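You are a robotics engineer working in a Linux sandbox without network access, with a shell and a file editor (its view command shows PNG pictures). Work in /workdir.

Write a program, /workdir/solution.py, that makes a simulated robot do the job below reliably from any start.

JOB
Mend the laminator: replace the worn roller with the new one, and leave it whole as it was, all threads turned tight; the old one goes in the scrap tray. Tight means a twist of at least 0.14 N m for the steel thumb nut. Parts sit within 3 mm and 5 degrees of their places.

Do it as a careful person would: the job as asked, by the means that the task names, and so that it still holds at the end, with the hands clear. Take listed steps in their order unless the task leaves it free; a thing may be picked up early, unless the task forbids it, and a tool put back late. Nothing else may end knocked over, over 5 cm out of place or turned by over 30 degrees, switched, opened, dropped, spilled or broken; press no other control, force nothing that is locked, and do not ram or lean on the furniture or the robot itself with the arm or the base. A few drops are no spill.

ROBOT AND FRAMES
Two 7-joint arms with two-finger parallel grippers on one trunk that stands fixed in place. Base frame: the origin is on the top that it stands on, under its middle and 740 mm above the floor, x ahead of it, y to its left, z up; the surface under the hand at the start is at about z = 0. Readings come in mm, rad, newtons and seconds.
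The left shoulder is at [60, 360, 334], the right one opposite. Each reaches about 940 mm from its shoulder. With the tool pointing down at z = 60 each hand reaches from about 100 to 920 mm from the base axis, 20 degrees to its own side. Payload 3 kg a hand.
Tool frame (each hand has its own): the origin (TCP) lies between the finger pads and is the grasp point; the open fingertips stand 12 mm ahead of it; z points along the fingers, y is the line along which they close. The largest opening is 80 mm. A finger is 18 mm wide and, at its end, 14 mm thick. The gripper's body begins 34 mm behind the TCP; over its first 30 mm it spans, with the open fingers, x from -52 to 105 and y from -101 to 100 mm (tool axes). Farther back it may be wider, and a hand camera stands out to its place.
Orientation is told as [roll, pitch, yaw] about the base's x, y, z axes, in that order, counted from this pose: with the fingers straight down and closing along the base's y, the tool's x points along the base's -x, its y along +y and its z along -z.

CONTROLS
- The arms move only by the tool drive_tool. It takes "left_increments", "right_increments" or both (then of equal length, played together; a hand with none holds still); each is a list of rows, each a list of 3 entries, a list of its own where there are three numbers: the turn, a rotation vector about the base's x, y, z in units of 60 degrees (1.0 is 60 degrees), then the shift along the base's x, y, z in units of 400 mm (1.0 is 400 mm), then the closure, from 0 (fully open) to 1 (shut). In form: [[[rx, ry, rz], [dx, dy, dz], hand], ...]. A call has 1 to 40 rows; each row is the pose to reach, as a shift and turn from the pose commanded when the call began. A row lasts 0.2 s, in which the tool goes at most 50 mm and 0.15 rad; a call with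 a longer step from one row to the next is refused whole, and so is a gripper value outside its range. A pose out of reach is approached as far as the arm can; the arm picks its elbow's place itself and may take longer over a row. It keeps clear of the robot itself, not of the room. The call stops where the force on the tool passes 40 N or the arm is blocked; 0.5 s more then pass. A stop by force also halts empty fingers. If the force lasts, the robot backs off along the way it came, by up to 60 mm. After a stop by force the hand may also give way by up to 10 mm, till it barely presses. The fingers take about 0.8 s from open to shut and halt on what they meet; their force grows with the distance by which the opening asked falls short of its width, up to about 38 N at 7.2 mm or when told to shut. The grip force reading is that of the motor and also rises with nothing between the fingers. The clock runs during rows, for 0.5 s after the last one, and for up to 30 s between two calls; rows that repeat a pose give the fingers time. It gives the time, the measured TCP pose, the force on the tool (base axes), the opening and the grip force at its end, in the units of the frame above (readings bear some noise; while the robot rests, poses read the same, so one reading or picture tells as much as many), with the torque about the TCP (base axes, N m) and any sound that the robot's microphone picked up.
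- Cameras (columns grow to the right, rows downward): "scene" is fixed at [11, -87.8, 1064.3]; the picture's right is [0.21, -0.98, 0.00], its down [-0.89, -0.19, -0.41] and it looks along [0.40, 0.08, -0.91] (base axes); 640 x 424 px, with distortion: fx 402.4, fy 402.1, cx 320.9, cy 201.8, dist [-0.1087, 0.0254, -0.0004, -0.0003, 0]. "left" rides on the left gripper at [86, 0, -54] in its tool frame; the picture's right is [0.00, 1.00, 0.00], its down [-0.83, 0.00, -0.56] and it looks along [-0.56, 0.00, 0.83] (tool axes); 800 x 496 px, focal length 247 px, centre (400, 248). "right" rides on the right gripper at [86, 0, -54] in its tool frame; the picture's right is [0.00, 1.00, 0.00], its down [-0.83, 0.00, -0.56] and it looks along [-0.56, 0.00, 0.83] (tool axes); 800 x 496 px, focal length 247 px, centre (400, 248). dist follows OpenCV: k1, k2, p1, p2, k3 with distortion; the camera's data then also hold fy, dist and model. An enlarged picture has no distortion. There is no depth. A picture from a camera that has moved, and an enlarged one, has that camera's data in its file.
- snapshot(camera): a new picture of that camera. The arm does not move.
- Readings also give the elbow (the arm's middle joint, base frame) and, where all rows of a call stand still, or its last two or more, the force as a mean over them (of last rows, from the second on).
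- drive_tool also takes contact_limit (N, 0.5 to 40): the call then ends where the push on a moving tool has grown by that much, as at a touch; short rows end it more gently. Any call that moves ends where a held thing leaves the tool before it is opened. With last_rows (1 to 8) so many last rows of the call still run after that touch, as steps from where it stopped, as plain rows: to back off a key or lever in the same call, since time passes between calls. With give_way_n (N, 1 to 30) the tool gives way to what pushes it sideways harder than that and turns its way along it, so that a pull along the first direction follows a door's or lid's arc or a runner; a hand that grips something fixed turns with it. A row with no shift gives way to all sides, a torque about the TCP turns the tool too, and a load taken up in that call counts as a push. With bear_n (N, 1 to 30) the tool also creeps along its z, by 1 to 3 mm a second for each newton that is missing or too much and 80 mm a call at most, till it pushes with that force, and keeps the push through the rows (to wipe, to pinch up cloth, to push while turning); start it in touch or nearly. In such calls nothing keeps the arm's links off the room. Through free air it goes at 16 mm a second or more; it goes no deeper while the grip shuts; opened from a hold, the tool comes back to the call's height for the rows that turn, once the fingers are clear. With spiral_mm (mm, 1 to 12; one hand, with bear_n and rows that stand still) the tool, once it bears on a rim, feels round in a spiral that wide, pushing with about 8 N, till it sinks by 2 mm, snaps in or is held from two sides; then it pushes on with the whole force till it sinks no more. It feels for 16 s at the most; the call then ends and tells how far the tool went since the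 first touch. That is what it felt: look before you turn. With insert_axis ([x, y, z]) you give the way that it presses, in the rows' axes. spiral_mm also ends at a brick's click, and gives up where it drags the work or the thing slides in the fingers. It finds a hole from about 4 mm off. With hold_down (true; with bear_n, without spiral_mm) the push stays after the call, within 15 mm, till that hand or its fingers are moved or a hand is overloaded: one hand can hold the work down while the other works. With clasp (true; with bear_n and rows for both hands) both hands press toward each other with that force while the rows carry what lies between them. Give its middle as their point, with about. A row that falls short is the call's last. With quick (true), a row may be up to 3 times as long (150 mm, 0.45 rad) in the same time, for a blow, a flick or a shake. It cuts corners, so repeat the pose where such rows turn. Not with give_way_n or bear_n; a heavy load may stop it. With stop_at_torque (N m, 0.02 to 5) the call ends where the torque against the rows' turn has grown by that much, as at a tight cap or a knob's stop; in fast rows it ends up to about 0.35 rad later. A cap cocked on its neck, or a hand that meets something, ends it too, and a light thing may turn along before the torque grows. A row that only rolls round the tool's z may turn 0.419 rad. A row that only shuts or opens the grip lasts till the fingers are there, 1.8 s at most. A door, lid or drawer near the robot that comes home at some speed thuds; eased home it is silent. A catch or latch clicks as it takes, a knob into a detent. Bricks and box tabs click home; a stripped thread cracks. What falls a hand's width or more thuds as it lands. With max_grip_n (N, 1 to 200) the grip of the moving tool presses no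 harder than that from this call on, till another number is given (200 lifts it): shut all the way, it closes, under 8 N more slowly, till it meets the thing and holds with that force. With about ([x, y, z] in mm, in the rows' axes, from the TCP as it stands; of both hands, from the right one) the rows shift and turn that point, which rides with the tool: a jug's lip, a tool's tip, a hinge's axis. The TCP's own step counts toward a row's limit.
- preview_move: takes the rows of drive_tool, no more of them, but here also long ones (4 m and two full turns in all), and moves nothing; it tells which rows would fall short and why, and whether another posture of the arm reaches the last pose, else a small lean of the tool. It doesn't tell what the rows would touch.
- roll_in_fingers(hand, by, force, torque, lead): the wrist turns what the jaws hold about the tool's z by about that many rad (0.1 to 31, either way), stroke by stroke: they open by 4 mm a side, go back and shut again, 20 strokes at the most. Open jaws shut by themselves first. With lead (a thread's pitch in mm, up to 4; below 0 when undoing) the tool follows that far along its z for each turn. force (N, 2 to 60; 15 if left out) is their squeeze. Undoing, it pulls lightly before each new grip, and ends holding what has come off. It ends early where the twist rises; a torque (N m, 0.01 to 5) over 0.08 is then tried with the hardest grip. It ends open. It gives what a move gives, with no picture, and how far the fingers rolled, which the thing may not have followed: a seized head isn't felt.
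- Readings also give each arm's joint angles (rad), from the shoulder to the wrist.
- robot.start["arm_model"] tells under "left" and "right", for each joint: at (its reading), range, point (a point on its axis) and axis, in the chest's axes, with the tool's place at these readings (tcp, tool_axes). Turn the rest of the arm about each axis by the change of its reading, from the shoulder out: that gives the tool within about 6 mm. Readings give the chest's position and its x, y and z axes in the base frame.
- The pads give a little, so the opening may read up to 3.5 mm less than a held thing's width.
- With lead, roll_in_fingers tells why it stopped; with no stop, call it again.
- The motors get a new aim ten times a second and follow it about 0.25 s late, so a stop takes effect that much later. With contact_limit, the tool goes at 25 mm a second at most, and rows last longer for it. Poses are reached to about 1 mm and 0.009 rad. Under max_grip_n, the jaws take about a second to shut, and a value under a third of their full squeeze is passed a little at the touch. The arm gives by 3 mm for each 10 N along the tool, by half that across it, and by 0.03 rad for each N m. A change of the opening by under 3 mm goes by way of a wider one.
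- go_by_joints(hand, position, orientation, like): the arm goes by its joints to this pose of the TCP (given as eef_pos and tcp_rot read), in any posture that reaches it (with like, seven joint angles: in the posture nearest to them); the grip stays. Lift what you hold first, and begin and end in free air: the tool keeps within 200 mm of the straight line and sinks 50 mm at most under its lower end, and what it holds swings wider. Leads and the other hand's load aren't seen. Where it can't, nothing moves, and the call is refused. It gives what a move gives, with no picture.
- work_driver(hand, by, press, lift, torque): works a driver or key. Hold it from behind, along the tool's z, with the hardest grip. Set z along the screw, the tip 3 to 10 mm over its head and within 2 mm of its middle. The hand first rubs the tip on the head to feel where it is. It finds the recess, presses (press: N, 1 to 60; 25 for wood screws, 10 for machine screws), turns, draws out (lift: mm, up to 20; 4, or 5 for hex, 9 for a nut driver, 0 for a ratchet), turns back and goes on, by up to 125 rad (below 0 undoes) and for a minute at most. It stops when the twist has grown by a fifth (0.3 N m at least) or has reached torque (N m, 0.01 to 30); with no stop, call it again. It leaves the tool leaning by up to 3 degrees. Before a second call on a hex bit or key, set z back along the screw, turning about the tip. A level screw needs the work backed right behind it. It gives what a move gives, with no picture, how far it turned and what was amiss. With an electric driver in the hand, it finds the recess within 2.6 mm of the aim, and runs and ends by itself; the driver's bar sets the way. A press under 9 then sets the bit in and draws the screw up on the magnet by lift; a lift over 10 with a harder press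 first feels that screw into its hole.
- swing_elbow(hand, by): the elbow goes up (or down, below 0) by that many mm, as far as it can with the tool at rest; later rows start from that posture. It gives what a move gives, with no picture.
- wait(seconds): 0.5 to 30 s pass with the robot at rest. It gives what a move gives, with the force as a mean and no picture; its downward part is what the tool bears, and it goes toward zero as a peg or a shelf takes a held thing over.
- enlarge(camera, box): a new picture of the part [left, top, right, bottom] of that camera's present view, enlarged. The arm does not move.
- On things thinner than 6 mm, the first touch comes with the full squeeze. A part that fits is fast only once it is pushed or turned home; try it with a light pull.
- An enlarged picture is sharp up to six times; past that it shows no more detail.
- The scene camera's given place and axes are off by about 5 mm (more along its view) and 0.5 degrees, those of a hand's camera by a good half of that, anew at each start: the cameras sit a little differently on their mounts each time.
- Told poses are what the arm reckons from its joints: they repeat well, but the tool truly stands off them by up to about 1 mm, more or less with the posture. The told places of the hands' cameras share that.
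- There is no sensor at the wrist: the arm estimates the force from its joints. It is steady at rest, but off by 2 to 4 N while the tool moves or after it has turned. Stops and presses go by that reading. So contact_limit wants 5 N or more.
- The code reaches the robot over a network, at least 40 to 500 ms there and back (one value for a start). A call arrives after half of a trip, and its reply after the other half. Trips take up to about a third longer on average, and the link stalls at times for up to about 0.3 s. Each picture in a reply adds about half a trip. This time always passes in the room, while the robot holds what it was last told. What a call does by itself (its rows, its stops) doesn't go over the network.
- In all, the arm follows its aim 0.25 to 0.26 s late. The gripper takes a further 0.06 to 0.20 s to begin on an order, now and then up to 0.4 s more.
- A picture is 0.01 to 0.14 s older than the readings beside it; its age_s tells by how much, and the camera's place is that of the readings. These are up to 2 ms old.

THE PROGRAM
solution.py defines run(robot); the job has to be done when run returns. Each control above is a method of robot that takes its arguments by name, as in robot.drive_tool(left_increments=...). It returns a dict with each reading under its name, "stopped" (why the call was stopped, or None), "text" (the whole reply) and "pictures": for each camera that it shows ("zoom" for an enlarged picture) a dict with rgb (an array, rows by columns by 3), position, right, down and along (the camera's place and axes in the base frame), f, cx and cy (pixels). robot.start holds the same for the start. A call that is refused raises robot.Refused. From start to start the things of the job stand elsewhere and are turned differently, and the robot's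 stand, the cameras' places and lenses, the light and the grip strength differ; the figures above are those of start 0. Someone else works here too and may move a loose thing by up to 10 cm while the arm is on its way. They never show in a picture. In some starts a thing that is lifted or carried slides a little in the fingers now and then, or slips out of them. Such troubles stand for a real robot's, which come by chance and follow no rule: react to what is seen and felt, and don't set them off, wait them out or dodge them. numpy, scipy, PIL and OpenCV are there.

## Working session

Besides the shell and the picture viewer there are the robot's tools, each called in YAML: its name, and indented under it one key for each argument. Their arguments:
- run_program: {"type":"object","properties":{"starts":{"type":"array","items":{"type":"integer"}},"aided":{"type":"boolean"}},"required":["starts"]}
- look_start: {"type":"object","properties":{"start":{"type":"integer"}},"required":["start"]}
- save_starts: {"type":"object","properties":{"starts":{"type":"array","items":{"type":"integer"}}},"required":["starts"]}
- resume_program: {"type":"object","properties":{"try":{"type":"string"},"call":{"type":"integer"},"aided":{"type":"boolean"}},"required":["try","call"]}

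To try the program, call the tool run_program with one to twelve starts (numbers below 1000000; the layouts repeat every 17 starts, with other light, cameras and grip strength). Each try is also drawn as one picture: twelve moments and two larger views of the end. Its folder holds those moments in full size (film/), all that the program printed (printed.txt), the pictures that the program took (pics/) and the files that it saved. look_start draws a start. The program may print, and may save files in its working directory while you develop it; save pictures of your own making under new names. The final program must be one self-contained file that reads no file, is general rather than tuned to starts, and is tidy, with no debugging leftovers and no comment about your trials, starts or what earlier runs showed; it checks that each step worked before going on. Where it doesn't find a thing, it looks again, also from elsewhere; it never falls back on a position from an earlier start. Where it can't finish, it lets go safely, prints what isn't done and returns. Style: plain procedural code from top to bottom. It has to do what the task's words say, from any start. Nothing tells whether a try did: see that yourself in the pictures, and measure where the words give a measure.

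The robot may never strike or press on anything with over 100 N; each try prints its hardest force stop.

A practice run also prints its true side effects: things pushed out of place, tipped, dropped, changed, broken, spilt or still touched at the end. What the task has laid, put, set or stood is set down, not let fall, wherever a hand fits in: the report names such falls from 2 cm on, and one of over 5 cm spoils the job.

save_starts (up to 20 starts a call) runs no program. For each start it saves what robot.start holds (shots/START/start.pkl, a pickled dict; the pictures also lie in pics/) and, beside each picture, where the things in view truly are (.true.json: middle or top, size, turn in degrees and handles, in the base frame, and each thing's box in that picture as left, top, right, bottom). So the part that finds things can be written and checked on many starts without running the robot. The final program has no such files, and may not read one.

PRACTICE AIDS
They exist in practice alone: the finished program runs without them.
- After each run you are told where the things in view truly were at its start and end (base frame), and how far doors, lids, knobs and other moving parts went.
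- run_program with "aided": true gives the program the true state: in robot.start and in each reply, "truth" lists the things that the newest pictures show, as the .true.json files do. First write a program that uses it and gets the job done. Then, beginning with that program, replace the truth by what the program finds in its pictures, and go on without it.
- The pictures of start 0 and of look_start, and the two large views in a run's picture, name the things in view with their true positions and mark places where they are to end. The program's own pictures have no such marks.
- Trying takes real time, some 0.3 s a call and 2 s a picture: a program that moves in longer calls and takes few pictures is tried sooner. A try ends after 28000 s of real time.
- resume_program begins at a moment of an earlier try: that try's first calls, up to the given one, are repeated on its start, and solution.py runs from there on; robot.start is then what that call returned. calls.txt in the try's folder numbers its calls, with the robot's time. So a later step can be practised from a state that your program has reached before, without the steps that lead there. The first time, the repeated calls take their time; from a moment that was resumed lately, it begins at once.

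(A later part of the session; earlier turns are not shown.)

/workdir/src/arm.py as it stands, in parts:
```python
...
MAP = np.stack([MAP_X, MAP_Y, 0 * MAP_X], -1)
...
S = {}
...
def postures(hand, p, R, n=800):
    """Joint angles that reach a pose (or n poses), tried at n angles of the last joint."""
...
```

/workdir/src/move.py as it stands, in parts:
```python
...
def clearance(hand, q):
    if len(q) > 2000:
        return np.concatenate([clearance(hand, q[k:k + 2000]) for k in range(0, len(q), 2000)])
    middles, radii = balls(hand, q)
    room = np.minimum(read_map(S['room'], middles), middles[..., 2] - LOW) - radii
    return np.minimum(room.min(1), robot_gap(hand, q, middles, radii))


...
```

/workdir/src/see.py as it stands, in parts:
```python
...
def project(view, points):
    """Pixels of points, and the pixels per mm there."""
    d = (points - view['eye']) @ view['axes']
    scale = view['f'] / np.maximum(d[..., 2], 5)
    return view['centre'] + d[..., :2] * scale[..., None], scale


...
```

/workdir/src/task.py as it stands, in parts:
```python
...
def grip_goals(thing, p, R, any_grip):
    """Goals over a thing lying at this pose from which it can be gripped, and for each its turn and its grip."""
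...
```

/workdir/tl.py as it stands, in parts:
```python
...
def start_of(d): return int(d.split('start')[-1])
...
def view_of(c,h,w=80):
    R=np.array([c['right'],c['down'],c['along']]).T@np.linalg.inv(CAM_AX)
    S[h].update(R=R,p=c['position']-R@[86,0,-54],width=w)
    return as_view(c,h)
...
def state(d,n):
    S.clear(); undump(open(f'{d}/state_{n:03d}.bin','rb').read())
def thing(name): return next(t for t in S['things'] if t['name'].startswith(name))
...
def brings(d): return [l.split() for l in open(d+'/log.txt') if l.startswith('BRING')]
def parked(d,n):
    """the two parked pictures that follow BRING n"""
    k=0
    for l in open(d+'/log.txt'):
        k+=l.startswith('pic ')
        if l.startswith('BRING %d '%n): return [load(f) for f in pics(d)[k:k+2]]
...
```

run_program:
  starts: [126,131,132,133,134,135,136,137,138,139,140,141]

```text
start 126: the program ran to its end; ended at 1264 s after 327 calls; force stops 0; side effects: none; picture: runs/036_start126/film.png
truly, at the start (base frame, mm): roller middle [434.0, -286.0, 19.0], turned 51.0 degrees; pressure bar middle [319.0, -30.0, 101.0], turned -90.0 degrees; steel thumb nut middle [319.0, 68.0, 117.0], turned -90.0 degrees; steel thumb nut middle [319.0, -128.0, 117.0], turned -90.0 degrees; worn roller middle [319.0, -30.0, 75.0], turned -90.0 degrees; scrap top [261.0, 275.0, 4.0], turned -78.0 degrees; leaflet middle [526.0, 80.0, 133.0], turned -100.0 degrees
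truly, at the end (base frame, mm): roller middle [319.0, -30.0, 75.0], turned 90.0 degrees; pressure bar middle [318.0, -31.0, 101.0], turned -90.0 degrees; steel thumb nut middle [319.0, 68.0, 117.0], turned 133.0 degrees; steel thumb nut middle [319.0, -128.0, 117.0], turned 28.0 degrees; worn roller middle [259.0, 258.0, 23.0], turned -77.0 degrees; scrap top [261.0, 275.0, 4.0], turned -78.0 degrees
Done.

start 131: the program ran to its end; ended at 1389 s after 376 calls; force stops 0; side effects: none; picture: runs/036_start131/film.png
truly, at the start (base frame, mm): roller middle [212.0, -525.0, 19.0], turned 18.0 degrees; pressure bar middle [319.0, -230.0, 101.0], turned -90.0 degrees; steel thumb nut middle [319.0, -132.0, 117.0], turned -90.0 degrees; steel thumb nut middle [319.0, -328.0, 117.0], turned -90.0 degrees; worn roller middle [319.0, -230.0, 75.0], turned -90.0 degrees; scrap top [213.0, -13.0, 4.0], turned -124.0 degrees; leaflet middle [602.0, -276.0, 133.0], turned -73.0 degrees
truly, at the end (base frame, mm): roller middle [319.0, -230.0, 75.0], turned 90.0 degrees; pressure bar middle [318.0, -229.0, 101.0], turned -90.0 degrees; steel thumb nut middle [319.0, -132.0, 117.0], turned -137.0 degrees; steel thumb nut middle [319.0, -328.0, 117.0], turned -167.0 degrees; worn roller middle [221.0, 2.0, 23.0], turned -125.0 degrees; scrap top [213.0, -13.0, 4.0], turned -124.0 degrees
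Trying again: the right hand fell short: stopped in row 8 (right hand): the held thing left the tool; the commanded pose is now the measured one
Done.

start 132: the program ran to its end; ended at 902 s after 263 calls; force stops 0; side effects: none; picture: runs/036_start132/film.png
truly, at the start (base frame, mm): roller middle [382.0, -363.0, 19.0], turned -20.0 degrees; pressure bar middle [319.0, -130.0, 101.0], turned -90.0 degrees; steel thumb nut middle [319.0, -32.0, 117.0], turned -90.0 degrees; steel thumb nut middle [319.0, -228.0, 117.0], turned -90.0 degrees; worn roller middle [319.0, -130.0, 75.0], turned -90.0 degrees; scrap top [219.0, 150.0, 4.0], turned -91.0 degrees; leaflet middle [537.0, -66.0, 133.0], turned -75.0 degrees
truly, at the end (base frame, mm): roller middle [319.0, -130.0, 75.0], turned 90.0 degrees; pressure bar middle [453.0, 478.0, 7.0], turned 178.0 degrees; steel thumb nut middle [415.0, 249.0, 9.0], turned 47.0 degrees; steel thumb nut middle [535.0, 281.0, 9.0], turned -135.0 degrees; worn roller middle [218.0, 169.0, 23.0], turned -91.0 degrees; scrap top [219.0, 151.0, 4.0], turned -91.0 degrees
Trying again: the bar is not between the fingers
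Trying again: the left arm found no clear way
Trying again: the left arm found no clear way
Trying again: the left arm found no clear way
Trying again: the left arm found no clear way
Trying again: the left arm found no clear way
Trying again: the left arm found no clear way
Trying again: the left arm found no clear way
Trying again: the left arm found no clear way
Stopped: the bar could not be brought to the seat. Not done: bar to the seat, first nut to the seat, second nut to the seat, worn roller to the tray.

start 133: the program ran to its end; ended at 1220 s after 329 calls; force stops 0; side effects: none; picture: runs/036_start133/film.png
truly, at the start (base frame, mm): roller middle [298.0, -491.0, 19.0], turned 135.0 degrees; pressure bar middle [319.0, -130.0, 101.0], turned -90.0 degrees; steel thumb nut middle [319.0, -32.0, 117.0], turned -90.0 degrees; steel thumb nut middle [319.0, -228.0, 117.0], turned -90.0 degrees; worn roller middle [319.0, -130.0, 75.0], turned -90.0 degrees; scrap top [184.0, 143.0, 4.0], turned -105.0 degrees; leaflet middle [536.0, -130.0, 133.0], turned -75.0 degrees
truly, at the end (base frame, mm): roller middle [319.0, -131.0, 75.0], turned 90.0 degrees; pressure bar middle [319.0, -130.0, 101.0], turned -90.0 degrees; steel thumb nut middle [319.0, -32.0, 117.0], turned 29.0 degrees; steel thumb nut middle [319.0, -228.0, 117.0], turned -77.0 degrees; worn roller middle [187.0, 160.0, 23.0], turned -105.0 degrees; scrap top [184.0, 143.0, 4.0], turned -105.0 degrees
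Done.

start 134: the program ran to its end; ended at 1229 s after 345 calls; force stops 0; side effects: none; picture: runs/036_start134/film.png
truly, at the start (base frame, mm): roller middle [341.0, -396.0, 19.0], turned -58.0 degrees; pressure bar middle [319.0, -30.0, 101.0], turned -90.0 degrees; steel thumb nut middle [319.0, 68.0, 117.0], turned -90.0 degrees; steel thumb nut middle [319.0, -128.0, 117.0], turned -90.0 degrees; worn roller middle [319.0, -30.0, 75.0], turned -90.0 degrees; scrap top [268.0, 237.0, 4.0], turned -73.0 degrees; leaflet middle [551.0, 10.0, 133.0], turned -105.0 degrees; scrap tray middle [268.0, 237.0, 18.0], turned -73.0 degrees
truly, at the end (base frame, mm): roller middle [319.0, -30.0, 75.0], turned -90.0 degrees; pressure bar middle [319.0, -31.0, 101.0], turned -90.0 degrees; steel thumb nut middle [319.0, 68.0, 117.0], turned 60.0 degrees; steel thumb nut middle [319.0, -128.0, 117.0], turned 34.0 degrees; worn roller middle [273.0, 221.0, 23.0], turned -73.0 degrees; scrap top [268.0, 237.0, 4.0], turned -73.0 degrees
Done.

start 135: the program ran to its end; ended at 1252 s after 318 calls; force stops 0; side effects: none; picture: runs/036_start135/film.png
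truly, at the start (base frame, mm): roller middle [340.0, -419.0, 19.0], turned -50.0 degrees; pressure bar middle [319.0, -130.0, 101.0], turned -90.0 degrees; steel thumb nut middle [319.0, -32.0, 117.0], turned -90.0 degrees; steel thumb nut middle [319.0, -228.0, 117.0], turned -90.0 degrees; worn roller middle [319.0, -130.0, 75.0], turned -90.0 degrees; scrap top [175.0, 128.0, 4.0], turned -75.0 degrees; leaflet middle [623.0, -182.0, 133.0], turned -94.0 degrees
truly, at the end (base frame, mm): roller middle [319.0, -131.0, 75.0], turned -90.0 degrees; pressure bar middle [319.0, -131.0, 101.0], turned -90.0 degrees; steel thumb nut middle [319.0, -32.0, 117.0], turned 59.0 degrees; steel thumb nut middle [319.0, -228.0, 117.0], turned 105.0 degrees; worn roller middle [169.0, 146.0, 23.0], turned -75.0 degrees; scrap top [174.0, 129.0, 4.0], turned -75.0 degrees
Done.

start 136: the program ran to its end; ended at 1172 s after 316 calls; force stops 0; side effects: none; picture: runs/036_start136/film.png
truly, at the start (base frame, mm): roller middle [291.0, -353.0, 19.0], turned -47.0 degrees; pressure bar middle [319.0, -80.0, 101.0], turned -90.0 degrees; steel thumb nut middle [319.0, 18.0, 117.0], turned -90.0 degrees; steel thumb nut middle [319.0, -178.0, 117.0], turned -90.0 degrees; worn roller middle [319.0, -80.0, 75.0], turned -90.0 degrees; scrap top [226.0, 176.0, 4.0], turned -113.0 degrees; leaflet middle [637.0, -111.0, 133.0], turned -98.0 degrees
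truly, at the end (base frame, mm): roller middle [319.0, -81.0, 75.0], turned 90.0 degrees; pressure bar middle [319.0, -79.0, 101.0], turned -91.0 degrees; steel thumb nut middle [319.0, 18.0, 117.0], turned 14.0 degrees; steel thumb nut middle [319.0, -178.0, 117.0], turned -136.0 degrees; worn roller middle [218.0, 160.0, 23.0], turned -113.0 degrees; scrap top [226.0, 176.0, 4.0], turned -113.0 degrees
Done.

start 137: the program ran to its end; ended at 1292 s after 358 calls; force stops 0; side effects: none; picture: runs/036_start137/film.png
truly, at the start (base frame, mm): roller middle [152.0, 13.0, 19.0], turned 87.0 degrees; pressure bar middle [319.0, 70.0, 101.0], turned -90.0 degrees; steel thumb nut middle [319.0, 168.0, 117.0], turned -90.0 degrees; steel thumb nut middle [319.0, -28.0, 117.0], turned -90.0 degrees; worn roller middle [319.0, 70.0, 75.0], turned -90.0 degrees; scrap top [233.0, 291.0, 4.0], turned -119.0 degrees; leaflet middle [608.0, 91.0, 133.0], turned -107.0 degrees; scrap tray middle [233.0, 291.0, 18.0], turned -119.0 degrees
truly, at the end (base frame, mm): roller middle [319.0, 69.0, 75.0], turned -90.0 degrees; pressure bar middle [319.0, 71.0, 101.0], turned -91.0 degrees; steel thumb nut middle [319.0, 168.0, 117.0], turned -46.0 degrees; steel thumb nut middle [319.0, -28.0, 117.0], turned -18.0 degrees; worn roller middle [251.0, 300.0, 23.0], turned 48.0 degrees; scrap top [233.0, 292.0, 4.0], turned -119.0 degrees
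Done.

start 138: the program ran to its end; ended at 1292 s after 327 calls; force stops 0; side effects: none; picture: runs/036_start138/film.png
truly, at the start (base frame, mm): roller middle [162.0, -67.0, 19.0], turned 85.0 degrees; pressure bar middle [319.0, -30.0, 101.0], turned -90.0 degrees; steel thumb nut middle [319.0, 68.0, 117.0], turned -90.0 degrees; steel thumb nut middle [319.0, -128.0, 117.0], turned -90.0 degrees; worn roller middle [319.0, -30.0, 75.0], turned -90.0 degrees; scrap top [249.0, 176.0, 4.0], turned 16.0 degrees; leaflet middle [549.0, 42.0, 133.0], turned -90.0 degrees
truly, at the end (base frame, mm): roller middle [319.0, -30.0, 75.0], turned 90.0 degrees; pressure bar middle [319.0, -29.0, 101.0], turned -90.0 degrees; steel thumb nut middle [319.0, 68.0, 117.0], turned 134.0 degrees; steel thumb nut middle [319.0, -128.0, 117.0], turned -64.0 degrees; worn roller middle [232.0, 168.0, 23.0], turned 2.0 degrees; scrap top [249.0, 176.0, 4.0], turned 15.0 degrees
Done.

start 139: the program ran to its end; ended at 1239 s after 349 calls; force stops 0; side effects: none; picture: runs/036_start139/film.png
truly, at the start (base frame, mm): roller middle [305.0, -397.0, 19.0], turned 162.0 degrees; pressure bar middle [319.0, -130.0, 101.0], turned -90.0 degrees; steel thumb nut middle [319.0, -32.0, 117.0], turned -90.0 degrees; steel thumb nut middle [319.0, -228.0, 117.0], turned -90.0 degrees; worn roller middle [319.0, -130.0, 75.0], turned -90.0 degrees; scrap top [198.0, 149.0, 4.0], turned -56.0 degrees; leaflet middle [607.0, -126.0, 133.0], turned -108.0 degrees
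truly, at the end (base frame, mm): roller middle [319.0, -131.0, 75.0], turned -90.0 degrees; pressure bar middle [320.0, -130.0, 101.0], turned -90.0 degrees; steel thumb nut middle [319.0, -32.0, 117.0], turned -137.0 degrees; steel thumb nut middle [319.0, -228.0, 117.0], turned 102.0 degrees; worn roller middle [208.0, 138.0, 23.0], turned -55.0 degrees; scrap top [198.0, 150.0, 4.0], turned -56.0 degrees
Trying again: the new roller is not between the fingers
Done.

start 140: the program ran to its end; ended at 1496 s after 394 calls; force stops 0; side effects: none; picture: runs/036_start140/film.png
truly, at the start (base frame, mm): roller middle [113.0, -184.0, 19.0], turned -59.0 degrees; pressure bar middle [269.0, -180.0, 101.0], turned -90.0 degrees; steel thumb nut middle [269.0, -82.0, 117.0], turned -90.0 degrees; steel thumb nut middle [269.0, -278.0, 117.0], turned -90.0 degrees; worn roller middle [269.0, -180.0, 75.0], turned -90.0 degrees; scrap top [159.0, 122.0, 4.0], turned -91.0 degrees; leaflet middle [479.0, -152.0, 133.0], turned -76.0 degrees
truly, at the end (base frame, mm): roller middle [269.0, -180.0, 75.0], turned 90.0 degrees; pressure bar middle [269.0, -179.0, 101.0], turned -89.0 degrees; steel thumb nut middle [269.0, -82.0, 117.0], turned 150.0 degrees; steel thumb nut middle [269.0, -278.0, 117.0], turned 161.0 degrees; worn roller middle [155.0, 140.0, 23.0], turned 76.0 degrees; scrap top [159.0, 122.0, 4.0], turned -91.0 degrees
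Trying again: the left arm was stopped on its way: stopped (left hand): the held thing left the tool; the commanded pose is now the measured one
Trying again: the left hand fell short: stopped in row 13 (left hand): the held thing left the tool; the commanded pose is now the measured one
Done.

start 141: the program ran to its end; ended at 1319 s after 344 calls; force stops 0; side effects: none; picture: runs/036_start141/film.png
truly, at the start (base frame, mm): roller middle [323.0, -496.0, 19.0], turned 79.0 degrees; pressure bar middle [319.0, -130.0, 101.0], turned -90.0 degrees; steel thumb nut middle [319.0, -32.0, 117.0], turned -90.0 degrees; steel thumb nut middle [319.0, -228.0, 117.0], turned -90.0 degrees; worn roller middle [319.0, -130.0, 75.0], turned -90.0 degrees; leaflet middle [557.0, -131.0, 133.0], turned -94.0 degrees
truly, at the end (base frame, mm): roller middle [319.0, -131.0, 75.0], turned -90.0 degrees; pressure bar middle [320.0, -130.0, 101.0], turned -90.0 degrees; steel thumb nut middle [319.0, -32.0, 117.0], turned 83.0 degrees; steel thumb nut middle [319.0, -228.0, 117.0], turned 161.0 degrees; worn roller middle [218.0, 173.0, 23.0], turned -123.0 degrees; scrap top [228.0, 186.0, 4.0], turned -123.0 degrees
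Trying again: the left hand fell short: stopped in row 8 (left hand): the held thing left the tool; the commanded pose is now the measured one
Done.
```

```bash
cd /workdir; grep -h MEM runs/036*/log.txt | sort -k2 -n | tail -1; n=$(grep -n "bar seat" runs/036_start132/log.txt | head -1 | cut -d: -f1); tail -n +$n runs/036_start132/log.txt | grep -v "^pic\|glimpse\|MEM" | cut -c1-200 | head -48
```

```text
MEM 362
BRING 214 bar seat
level bar support 0.92 None [512.12 401.23   7.  ] -0.0 |T 
STEP bar seat [0.62  inf] [0.31 4.18] left
WAY left 2523 100 42 42963 0
hop left [496.6  339.27 357.54] [ 0.18 -0.13 -0.14  2.1   0.02  1.53  0.04] dq 0.07 None 791.0
hop left [529.26 368.84 204.86] [ 0.07  0.04 -0.1   2.34  0.03  0.94 -0.04] dq 0.14 None 792.7
hop left [502.12 401.24  86.4 ] [-0.03  0.21 -0.06  2.58  0.03  0.35 -0.12] dq 0.01 None 794.5
level bar support 0.87 None [511.32 398.66   7.  ] 0.1 |T 
glide left [501.32 398.64  86.4 ] -> [501.  399.1  87.2] F [ 0.2 -0.2 -0.6] w 48.0 [-0.03  0.21 -0.05  2.59  0.04  0.35 -0.12] {} None [] 796.9
glide left [501.32 398.64  14.4 ] -> [501.2 398.4  14.2] F [-0.3  0.  -0.5] w 48.0 [-0.05  0.44 -0.02  2.54  0.07  0.17 -0.14] {'contact_limit': 12} None [] 800.5
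at grip bar support 0.00 [511.82 398.16   7.  ] [ 0.5 -0.5  0. ] |T 
TROUBLE the bar is not between the fingers 
glide left [501.1 398.4  86.1] -> [501.1 398.   86.2] F [-0.6 -0.4 -1.3] w 48.0 [-0.03  0.21 -0.05  2.59  0.04  0.34 -0.12] {} None [] 804.0
glide left None -> [501.2 398.   86.2] F [-0.61 -0.52 -1.29] w 79.9 [-0.03  0.21 -0.05  2.59  0.04  0.34 -0.12] {} None [] 805.4
WAY left 2639 100 79 45708 0
hop left [528.25 371.38 203.11] [-0.    0.04 -0.03  2.34  0.04  0.94 -0.05] dq 0.01 None 807.7
hop left [496.97 346.24 355.91] [ 0.02 -0.12 -0.    2.1   0.04  1.53  0.01] dq 0.01 None 809.6
hop left [400. 330. 520.] [ 0.04 -0.29  0.02  1.86  0.04  2.12  0.07] dq 0.00 None 811.5
BRING 230 bar seat
level bar support 0.85 None [452.83 475.4    7.  ] 177.7 |T 
STEP bar seat [inf inf] [3.31 4.18] left
DRAG? bar inf inf left
TROUBLE the left arm found no clear way 
BRING 234 bar seat
level bar support 0.86 None [452.97 475.36   7.  ] -2.4 |T 
STEP bar seat [inf inf] [6.31 4.18] left
DRAG? bar inf inf left
TROUBLE the left arm found no clear way 
BRING 238 bar seat
level bar support 0.86 None [452.93 475.46   7.  ] -2.3 |T 
STEP bar seat [inf inf] [9.31 4.18] left
DRAG? bar inf inf left
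TROUBLE the left arm found no clear way 
BRING 242 bar seat
level bar support 0.87 None [453.   475.44   7.  ] -2.3 |T 
STEP bar seat [inf inf] [12.31  4.18] left
DRAG? bar inf inf left
TROUBLE the left arm found no clear way 
BRING 246 bar seat
level bar support 0.85 None [452.85 475.43   7.  ] -2.3 |T 
STEP bar seat [inf inf] [15.31  4.18] left
DRAG? bar inf inf left
TROUBLE the left arm found no clear way 
BRING 250 bar seat
level bar support 0.87 None [452.99 475.45   7.  ] 177.6 |T 
STEP bar seat [inf inf] [18.31  4.18] left
DRAG? bar inf inf left
TROUBLE the left arm found no clear way 
```

```bash
cd /workdir; cat > t53.py <<'E'
from tl import *
d='runs/036_start132'; state(d,234); t=thing('bar'); print(S['edges'],t['p'],[ (o['name'],o['p'].round()) for o in S['things']])
g,u=grip_goals(t,t['p'],t['R'],False); print(len(g))
for p,R,on,c in g:
    q=postures('left',p,R,400); print(p,c,len(q),clearance('left',q).max(initial=-99))
cs=parked(d,234); v=view_of(cs[0],'left'); im=cs[0]['rgb'][...,::-1].copy()
for P in MAP[(S['heights']>0)&(ndimage.binary_dilation(S['heights']==0))]:
    cv2.circle(im,tuple(project(v,P)[0].astype(int).clip(-999,2000).tolist()),1,(0,0,255),-1)
cv2.imwrite('m.png',cv2.resize(im,None,fx=1.5,fy=1.5))
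for dd in sorted(glob.glob('runs/036*')):
    state(dd,int(brings(dd)[0][1])); print(dd[-3:],np.round(S['edges']),end='; ')
E
python3 t53.py
```

```text
(np.float64(776.0), np.float64(-768.0), np.float64(512.0)) [452.83 475.4    7.  ] [('tray', array([219., 152.,  17.])), ('new roller', array([ 318., -130.,   74.])), ('worn roller', array([218., 171.,  23.])), ('bar', array([453., 475.,   7.])), ('first nut', array([416., 248.,   9.])), ('second nut', array([534., 281.,   8.]))]
2
[442.83 475.81 174.  ] 8.252152410647554e-21 62 -32.0
[462.82 475.   174.  ] 1.6504304821295108e-20 41 -32.0
126 [ 776. -664.  608.]; 131 [ 776. -872.  408.]; 132 [ 776. -768.  512.]; 133 [ 784. -768.  504.]; 134 [ 784. -672.  608.]; 135 [ 776. -768.  512.]; 136 [ 776. -720.  560.]; 137 [ 784. -568.  704.]; 138 [ 784. -664.  616.]; 139 [ 776. -768.  512.]; 140 [ 728. -816.  456.]; 141 [ 776. -768.  512.]; 
```

View /workdir/m.png

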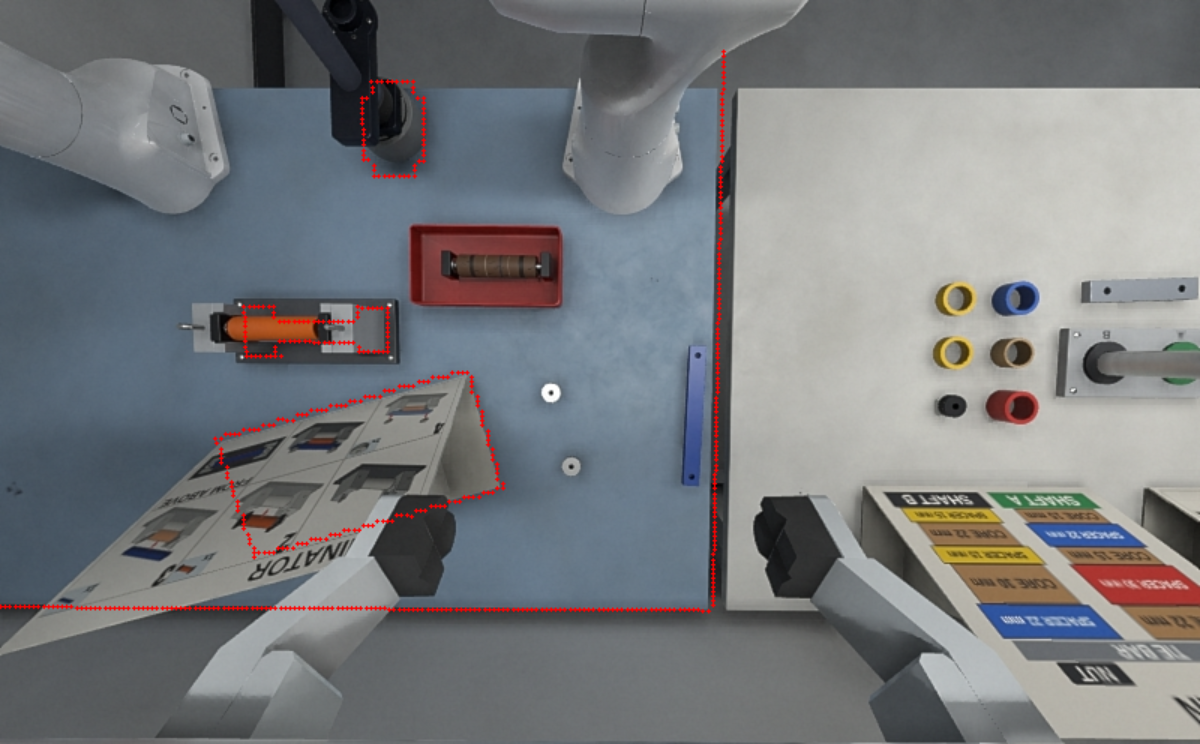

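```bash
cd /workdir; cat > t54.py <<'E'
from tl import *
seen={}
for d in sorted(glob.glob('runs/03[356]_start*')): seen.setdefault(start_of(d)%17,d)
rows=[]
for k,d in sorted(seen.items()):
    n=int(brings(d)[0][1]); state(d,n); cs=parked(d,n); back,right,left=S['edges']
    x,y=np.meshgrid(np.arange(-100,900,3.),np.arange(-60,300,3.),indexing='ij')
    v=view_of(cs[0],'left'); u=project(v,np.stack([x,left+y,0*x],-1))[0].astype(np.float32)
    im=cv2.remap(cs[0]['rgb'][...,::-1].copy(),u,None,cv2.INTER_LINEAR); im[::6,int(170/3)]=(0,0,255)
    cv2.putText(im,str(k),(2,14),0,.5,(0,255,255),1); rows.append(im)
while len(rows)%9: rows.append(0*rows[0])
a=np.vstack([np.hstack(rows[i:i+9]) for i in range(0,len(rows),9)])
r=cv2.resize(cs[1]['rgb'][...,::-1],(a.shape[1],int(496*a.shape[1]/800)))
cv2.imwrite('m.png',np.vstack([a,r]))
E
python3 t54.py
```

```text
(no output)
```

View /workdir/m.png

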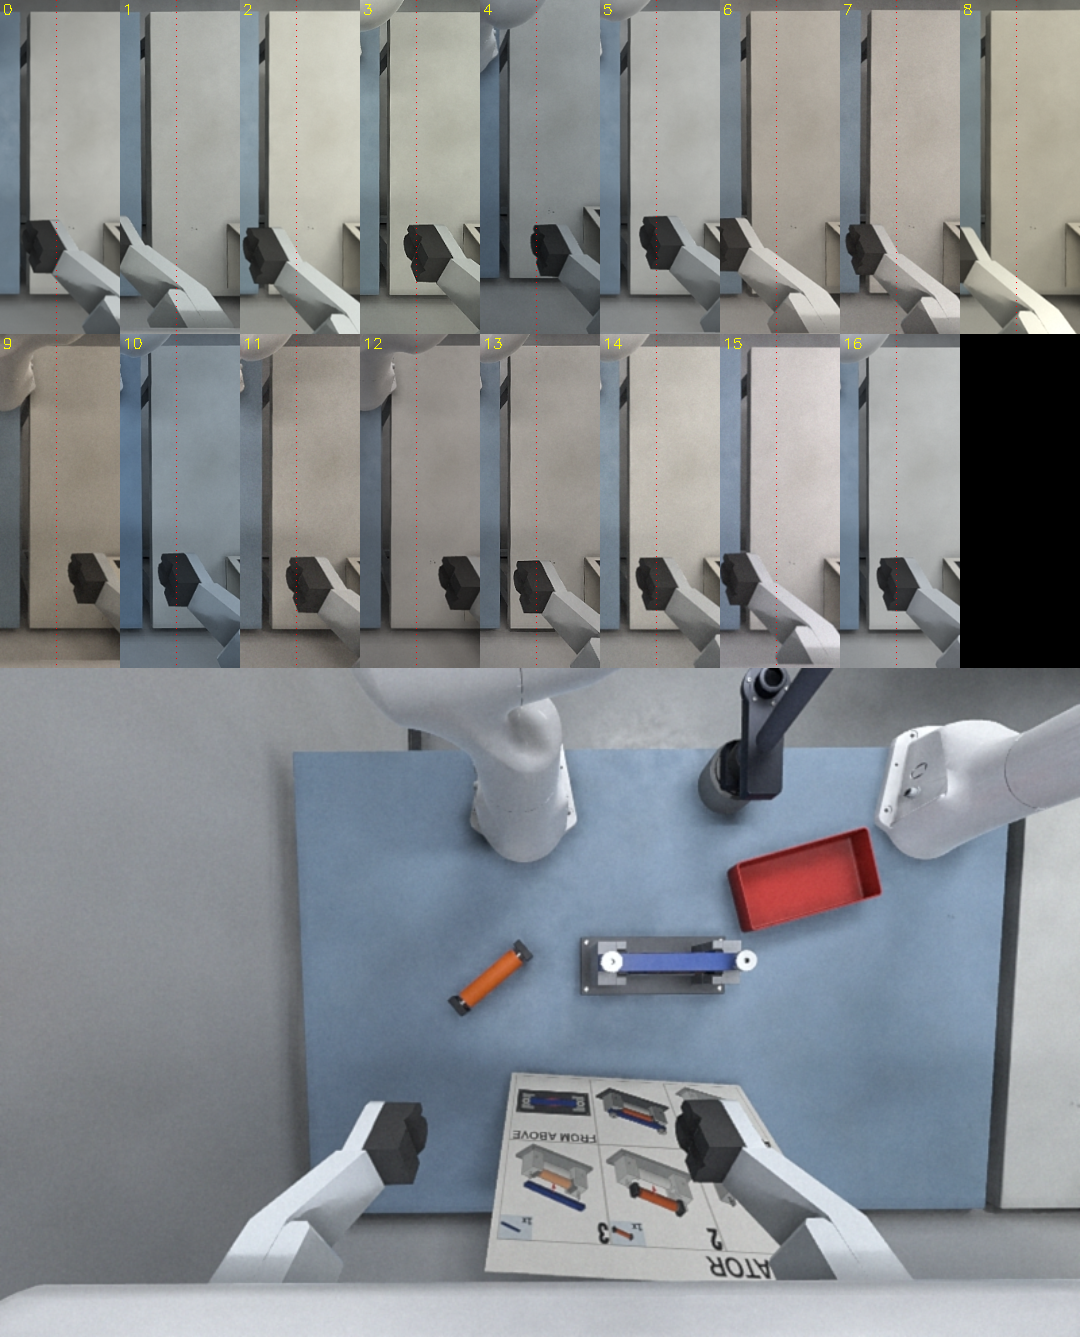

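```bash
cd /workdir; wc -l src/*.py; cat src/survey.py
```

```text
  137 src/arm.py
   82 src/dbg.py
  210 src/move.py
  231 src/see.py
  327 src/survey.py
  571 src/task.py
 1558 total


# ---------------------------------------------------------------- getting to know the bench

def gap_to(thing, points):
    """Level distance from points to the ground that a thing covers, below 0 inside."""
    out = np.abs((points - thing['p']) @ level(thing['R']))[..., :2] - np.divide(thing['kind']['size'][:2], 2)
    return norm(np.maximum(out, 0)) + np.minimum(out.max(-1), 0)


def lying():
    return [thing for thing in S['things'] if not thing['seated'] and thing['p'] is not None]


def park(robot, hand):
    """Raise the hand to where its camera overlooks the bench."""
    place = np.array([400, 330 * np.sign(S[hand]['shoulder'][1]), 520])
    if norm(S[hand]['p'] - place) > 10:
        travel(robot, hand, [(place, tool_axes(0, 0.55), None, 0)])


def over_bar(points):
    return gap_to(dict(S['frame'], kind=BAR), points) < 0


def rest_height(kind, p):
    """Height of the middle of a thing that lies level at p: on the bench, in the tray or, for a nut, on the bar."""
    if 'quarters' in kind and p[2] > 112 and over_bar(p):
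        return kind['size'][2] / 2 + 108
    return kind['size'][2] / 2 + 4 * (kind is not TRAY and S['tray']['p'] is not None and gap_to(S['tray'], p) < 0)


def towards(view, p, z):
    """The point at height z on the line of sight through p."""
    return view['eye'] + (p - view['eye']) * (z - view['eye'][2]) / (p[2] - view['eye'][2])


def open_bench(view, thing):
    """The map's cells where only this thing may lie, and that nothing tall hides from a view."""
    rays = [(MAP + (view['eye'] - MAP) * z / view['eye'][2], z) for z in np.arange(0, min(280, view['eye'][2]), 20)]
    others = [S['frame']] + [other for other in lying() if other is not thing and other['kind'] is not TRAY]
    return np.all([read_map(S['heights'], ray) <= z for ray, z in rays] + [gap_to(other, MAP) > 8 for other in others], 0)


def glimpses(views, thing, radius):
    """Views and rough poses that show the thing's tones: first on open bench, then on top of other things."""
    kind, weights = thing['kind'], 1.0 * S['bench']
    low = last = kind['size'][2] / 2
    if thing['p'] is not None:
        far, last = norm((MAP - thing['p'])[..., :2]), thing['p'][2]
        weights *= (far < radius) * (1 - 0.15 * np.minimum(far / 150, 1))
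    dull = last < low + 5 and (kind is WORN or 'quarters' in kind)
    clear = [open_bench(view, thing) if dull else 1 for view in views]
    on_top, on_bar, anywhere = ([cells] * len(views) for cells in (gap_to(S['frame'], MAP) < 20, over_bar(MAP), 1))
    untried = [weights.copy() for _ in views]
    plain, faint = NUTS[:2] if 'quarters' in kind else (kind, kind)
    for looks, z, where in ((kind, last, clear), (plain, low + 108, on_top), (faint, low, clear), (plain, low, clear),
                            (faint, low, clear), (plain, low, anywhere), (plain, low + 112, on_bar), (plain, low + 90, on_top),
                            (plain, low + 35, anywhere), (plain, low + 112, on_bar), (faint, low, anywhere)):
        found = [search(view, looks, z, left * cells) for view, left, cells in zip(views, untried, where)]
        for k in np.argsort([-score for score, _, _ in found]):
            score, p, R = found[k]
            if score > 0.2:
                untried[k] *= norm((MAP - p)[..., :2]) > 24
                log('glimpse', thing['name'], views[k]['hand'], 'score %.2f' % score, p, np.degrees(heading(R[:, 0])).round())  # DEBUG
                yield views[k], p, R


def hunches(views, thing):
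    """Views and places to look at first for a nut or the tray, which are easily missed: a stud nearby, and its last place."""
    if thing['p'] is None or thing['kind']['patch'] not in (NUT['patch'], TRAY['patch']):
        return
    tops = S['frame']['p'] + NUT_TOPS @ S['frame']['R'].T
    for p in [top - 2 * UP for top in tops if norm((top - thing['p'])[:2]) < 50] + [thing['p']]:
        view = min(views, key=lambda v: norm(v['eye'] - p))
        if thing['kind'] is TRAY or in_sight(view, project(view, p[None])[0])[0]:
            yield view, p, thing['R']


def level_guesses(view, thing, p, R):
    """Ways in which a thing seen towards p may lie level on the bench: (kind, place, axes)."""
    guesses = [(kind, towards(view, p, rest_height(kind, p)), R @ rot_z(k * np.pi / 6))
               for kind in (NUTS if 'quarters' in thing['kind'] else [thing['kind']])
               for k in range(12 if kind.get('turns') == 1 else 1)]
    if thing['p'] is not None and norm(thing['p'] - p) < 60 and lies_level(thing):
        guesses.insert(0, (thing['kind'], thing['p'], thing['R']))
    return guesses


def odd_guesses(view, thing, p, R):
    """Ways in which a thing seen towards p may lie on other things or lean on them."""
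    kind = thing['kind']
    guesses = [(kind, thing['p'], thing['R'])] if thing['p'] is not None and norm(thing['p'] - p) < 60 else []
    if 'quarters' in kind:
        return guesses + [(NUTS[quarters], p, rot_z(2 * np.pi * k / count) @ rot_y(pitch)) for quarters, pitch, count in
                          ((0, 0, 1), (0, -0.6, 6), (1, 0, 10), (2, 0.6, 6), (2, 0, 1)) for k in range(count)]
    heights = kind['size'][2] / 2 + np.arange(0, min(121, view['eye'][2] - 60), 40)
    ones, others = ([towards(view, p + x * R[:, 0], z) for z in heights] for x in np.array([-0.5, 0.5]) * kind['size'][0])
    return guesses + [(kind, (a + b) / 2, rot_z(heading(b - a)) @ rot_y(-np.arcsin((b - a)[2] / norm(b - a))))
                      for a in ones for b in others]


def best_guess(view, guesses, slack):
    """Fit all guesses, and give the support, kind and pose of the one that explains most edges."""
    found = [(kind,) + fit(view, kind['parts'], p, R, slack, 12) for kind, p, R in guesses]
    kind, p, R, support = max(found, key=lambda f: (f[3] - 0.5) * len(visible_outlines(view, f[0]['parts'], *f[1:3])[0])
                              if 'quarters' in f[0] else f[3])
    if 'quarters' not in kind:
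        return support, kind, p, level(R) @ rot_y(-np.arcsin(R[2, 0]))
    axis = R @ rot_y(-kind['quarters'] * np.pi / 2)[:, 2]
    angle = np.arccos(np.clip(axis[2], -1, 1))
    quarters = round(angle / (np.pi / 2))
    pitch = quarters * np.pi / 2 - angle
    pitch *= abs(pitch) > 0.15
    return support, NUTS[quarters], p, rot_z(heading(-axis)) @ rot_y(pitch) if pitch or quarters == 1 else S['frame']['R']


def best_pose(view, thing, p, R):
    """Support, kind and pose for a thing glimpsed towards p; poses that clutter easily mimics count for less."""
    best = best_guess(view, level_guesses(view, thing, p, R), LEVEL)
    log('level', thing['name'], 'support %.2f' % best[0], best[1].get('quarters'), best[2], np.degrees(heading(best[3][:, 0])).round(1), truth_of(thing['name']))  # DEBUG
    support, kind, place, axes = best
    if support < 0.8 and kind is not TRAY:
        odd = best_guess(view, odd_guesses(view, thing, p, R), FREE)
        log('odd', thing['name'], 'support %.2f' % odd[0], odd[1].get('quarters'), odd[2], np.degrees([heading(odd[3][:, 0]), np.arcsin(odd[3][2, 0])]).round(1))  # DEBUG
        if odd[0] - 0.08 > support and -6 < odd[2][2] - odd[1]['size'][2] / 2 < 135:
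            support, kind, place, axes = odd[0] - 0.08, *odd[1:]
    cluttered = kind is NUTS[1] and read_map(1.0 * open_bench(view, thing), place[None])[0] < 0.5
    return support - 0.08 * cluttered, kind, place, axes


def lies_level(thing):
    return abs(thing['R'][2, 0]) < 0.05 and thing['p'][2] < thing['kind']['size'][2] / 2 + 5


def spot(robot, views, thing, radius=2000, least=0.6):
    """Find a loose thing in the views, within radius of where it was; tells whether that worked."""
    alike = [other for other in S['things'] if other is not thing and other['p'] is not None
             and other['kind']['patch'] == thing['kind']['patch']]
    best = None
    for view, p, R in chain(hunches(views, thing), glimpses(views, thing, radius)):
        view = enlarged(robot, view, p, max(thing['kind']['size']) / 2 + 30)
        support, kind, p, R = best_pose(view, thing, p, R)
        if support > least and all(norm(towards(view, p, other['p'][2]) - other['p']) > 16 or
                                   abs(p[2] - other['p'][2]) > 25 for other in alike):
            least, best = support, (view, kind, p, R)
            if support > SURE:
                break
    if best is None:
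        log('no spot', thing['name'], truth_of(thing['name']))  # DEBUG
        return False
    view, kind, p, R = best
    reverse = kind['turns'] == 2 and R[:, 0] @ thing['R'][:, 0] < 0
    thing.update(kind=kind, p=p, R=R @ rot_z(np.pi * reverse))
    for nut in [thing] + alike if kind is NUT and p[2] > 100 else []:
        stud = S['frame']['p'] + S['frame']['R'] @ nut['seat'] + 6 * UP
        if not nut['seated'] and not thing['seated'] and norm(towards(view, p, stud[2]) - stud) < 8:
            thing['seat'], nut['seat'] = nut['seat'], thing['seat']
            thing.update(seated=True, p=stud)
    return True


def seems_unmoved(views, thing):
    for _, p, R in glimpses(views, thing, 200):
        return norm(p - thing['p']) < 10 and ('quarters' in thing['kind'] or abs(R[:, 0] @ thing['R'][:, 0]) > 0.995)


def find(robot, thing):
    """Bring all loose things up to date from the parked cameras, and look from elsewhere if this one is missing."""
    views = [look(robot, hand) for hand in HANDS]
    for other in lying():
        if other is not thing and not seems_unmoved(views, other):
            spot(robot, views, other, 200, SURE)
    middle = S['frame']['p'] if thing['p'] is None else thing['p']
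    places = [middle * [1, 1, 0] + [x, y, 330] for x, y in ((0, 0), (-120, 150), (-120, -150), (60, 300), (60, -300))]
    for least in (SURE if 'quarters' in thing['kind'] else 0.6, 0.55):
        if thing['seated'] or spot(robot, views, thing, least=least):
            return
        for place in places + [np.array([200.0, y, 330]) for y in (0, 560, -560)]:
            hand = min(HANDS, key=lambda h: abs(norm(place - S[h]['shoulder']) - 480))
            goals = [(place, tool_axes(yaw, 0.45), None, 0) for yaw in np.arange(6) * np.pi / 3]
            if np.isfinite(least_cost(hand, goals)):
                travel(robot, hand, goals)
                found = spot(robot, [look(robot, hand)], thing, least=least)
                park(robot, hand)
                if found:
                    return
    raise Trouble('the %s is not to be seen' % thing['name'])


def map_bench(views):
    """Mark the bench and its bare parts."""
    bare = np.zeros(MAP_X.shape, bool)
    for view in views:
        pixels = project(view, MAP)[0]
        r, b, _ = np.moveaxis(tones_at(view, pixels), -1, 0)
        bare |= in_sight(view, pixels) & (np.abs(b - r) < 0.11) & (np.abs(r) < 0.15)
    patches, count = ndimage.label(ndimage.binary_opening(ndimage.binary_closing(bare), iterations=2))
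    bare = patches == 1 + np.bincount(patches.ravel(), minlength=count + 2)[1:].argmax()
    if bare.sum() * CELL ** 2 < 2e5:
        raise Trouble('the bench is not in sight')
    S['edges'] = back, right, left = np.percentile(MAP_X[bare], 99.5), *np.percentile(MAP_Y[bare], [0.3, 99.7])
    S['bare'], S['bench'] = bare, (MAP_X > -60) & (MAP_X < back) & (MAP_Y > right) & (MAP_Y < left)
    for hand in HANDS:
        S['bench'] &= norm((MAP - S[hand]['shoulder'])[..., :2]) > 100


def solid(p, R, size):
    return dict(p=p, R=R, kind=dict(size=size))


def find_leaflet(views):
    """The middle of the foot of the leaflet that leans behind the laminator and its axes, if there is one."""
    tall = S['bench'] & ~S['bare'] & (MAP_X > S['frame']['p'][0] + 55)
    for thing in lying():
        tall &= gap_to(thing, MAP) > 25
    patches, count = ndimage.label(ndimage.binary_opening(tall, iterations=3))
    if not count:
        return None
    covered = patches == 1 + np.bincount(patches.ravel())[1:].argmax()
    S['bench'] &= ~covered
    turned = [(MAP[covered] @ rot_z(yaw), rot_z(yaw)) for yaw in np.radians(np.arange(-40, 41))]
    cells, R = max(turned, key=lambda t: (t[0][:, 0] < t[0][:, 0].min() + 16).sum())
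    foot = cells[cells[:, 0] < cells[:, 0].min() + 24]
    p = R @ [foot[:, 0].min() - 4, foot[:, 1].mean(), 0]
    view = min(views, key=lambda v: norm(v['eye'] - p))
    place, axes, support = best_fit(view, LEAFLET, [(p + y * R[:, 1], R) for y in (-80, -40, 0, 40, 80)], LEVEL, 24)
    log('LEAFLET', place, np.degrees(heading(axes[:, 0])), support)  # DEBUG
    return (place, level(axes)) if support > SURE else (p, R)


def map_fixtures(leaflet):
    """Set up boxes and a map of heights for what stays put: the robot's stand, laminator, leaflet and walls."""
    frame, (back, right, left) = S['frame'], S['edges']
    foot = [solid(np.array([0, 0, 52.0]), np.eye(3), (144, 64, 104)), solid(28 * UP, np.eye(3), (100, 100, 56))]
    S['fixtures'] = foot + [solid(S[hand]['shoulder'] * [1, 1, 0], np.eye(3), (136, 136, 600)) for hand in HANDS]
    S['fixtures'] += [solid(frame['p'] * [1, 1, 0] + frame['R'] @ [x, 0, size[2] / 2], frame['R'], size)
                      for x, size in FRAME_BOXES]
    along, across = np.abs(np.moveaxis((MAP - frame['p']) @ frame['R'], -1, 0))[:2]
    heights = [np.select([(MAP_X > back) | (MAP_Y < right), MAP_Y > left], [900.0, 300.0], 0),
               np.select([along > 122, across < 18, (across < 41) & (along > 62)], [0, 125, 90], 0)]
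    heights += [box['kind']['size'][2] * (gap_to(box, MAP) <= 0) for box in foot]
    if leaflet:
        p, R = leaflet
        slope = R @ rot_y(-np.pi / 3)
        S['fixtures'].append(solid(p + slope @ [153, 0, -40], slope, (310, 428, 84)))
        depth, across = np.moveaxis((MAP - p) @ R, -1, 0)[:2]
        heights.append(np.clip(1.73 * (depth + 8), 0, 275) * (depth < 205) * (np.abs(across) < 220))
    S['heights'] = np.max(heights, 0)
    S['room'] = distances(S['heights'])


def map_all(robot, frame):
    """With the laminator at this pose, map the bench and the things on it from the parked cameras."""
    S['frame'], views = frame, [look(robot, hand) for hand in HANDS]
    map_bench(views)
    for thing in S['things']:
        if thing['seated']:
            thing.update(p=frame['p'] + frame['R'] @ thing['seat'], R=frame['R'])
        else:
            spot(robot, views, thing)
    map_fixtures(find_leaflet(views))


def survey(robot):
    """Park both hands, find the laminator and make a first map."""
    S['room'] = distances(np.select([(MAP_X > 780) | (np.abs(MAP_Y) > 660), MAP_X > 300], [900, 270], 130))
    for hand in sorted(HANDS, key=lambda h: -abs(S[h]['p'][1])):
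        glide(robot, hand, S[hand]['p'] + 40 * UP, step=40)
        park(robot, hand)
    for hand in HANDS:
        view = look(robot, hand)
        near = MAP[(MAP_X[:, 0] > 150) & (MAP_X[:, 0] < 450)][:, np.abs(MAP_Y[0]) < 450]
        S[hand]['bench_tones'] = np.median(tones_at(view, project(view, near)[0]), (0, 1))
    for _ in range(3):
        views = [look(robot, hand) for hand in HANDS]
        map_bench(views)
        (score, p, R), view = max(((search(v, MACHINE, 101, 1.0 * S['bench']), v) for v in views), key=lambda m: m[0][0])
        p, R, support = fit(view, MACHINE['parts'], p, R, LEVEL, 24)
        if score > 0.5 and support > 0.5:
            break
    else:
        raise Trouble('the laminator is not to be seen')
    map_all(robot, dict(kind=MACHINE, p=p, R=level(R)))


def nut_pixels(view):
    """Where the tops of the two seated nuts are in a view; NaN for one that is not seen well."""
    frame = S['frame']
    guesses = [(frame['p'] + z * UP, frame['R']) for z in (0, -6, 6, -12, 12)]
    p, R, _ = best_fit(view, MACHINE['parts'], guesses, LEVEL + [0, 0, 8, 0, 0, 0], 24)
    fits = [fit(view, NUT['parts'], top - 8.5 * UP, R, LEVEL + [0, 0, 4, 0, 0, 0]) for top in p + NUT_TOPS @ R.T]
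    return [project(view, q + 8.5 * UP)[0] * (1 if support > 0.75 else np.nan) for q, _, support in fits]


def fit_mount(views, nuts):
    """The camera's error on its mount, the laminator's pose and the count of nuts' pixels that agree with them."""
    p, R = S['frame']['p'], S['frame']['R']
    scale = np.array([3, 3, 6, 0.005, 0.005, 0.005, 20, 20, 0.05])

    def offsets(c):
        tops = p + [c[6], c[7], 0] + NUT_TOPS @ (R @ rot_z(c[8])).T
        return np.array([project(remounted(view, c[:6]), tops)[0] for view in views]) - nuts

    c = least_squares(lambda c: np.r_[np.arcsinh(np.nan_to_num(offsets(c)).ravel() / 0.5), c / scale],
                      np.zeros(9), x_scale=scale).x
    log('mount', c, 'res', norm(offsets(c)).ravel())  # DEBUG
    return c[:6], dict(kind=MACHINE, p=p + [c[6], c[7], 0], R=R @ rot_z(c[8])), (norm(offsets(c)) < 2).sum()


def calibrate(robot, hand):
    """Look at the two nuts from four sides, to learn how the camera sits and where this arm meets the laminator."""
    frame, views = S['frame'], []
    away = (frame['p'] - S[hand]['shoulder']) * [1, 1, 0]
    for height, first in ((114, 45), (135, 30), (160, 60)):
        place = frame['p'] + height * UP + away * max(0, 360 / norm(away) - 1)
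        goals = [(place, frame['R'] @ tool_axes(np.radians(first + 90 * k)), None, 0) for k in range(4)]
        while np.isfinite(least_cost(hand, goals)):
            goals.pop(travel(robot, hand, goals))
            views.append(look(robot, hand))
        if len(views) > 2:
            mount, seen, agreeing = fit_mount(views, np.array([nut_pixels(view) for view in views]))
            if agreeing >= 6:
                S[hand].update(mount=mount, frame=seen)
                log('MOUNT', hand, [a.tolist() for a in (mount, S[hand]['bench_tones'], seen['p'], seen['R'])])  # DEBUG
                return park(robot, hand)
    raise Trouble('the %s camera does not see the nuts well' % hand)
```

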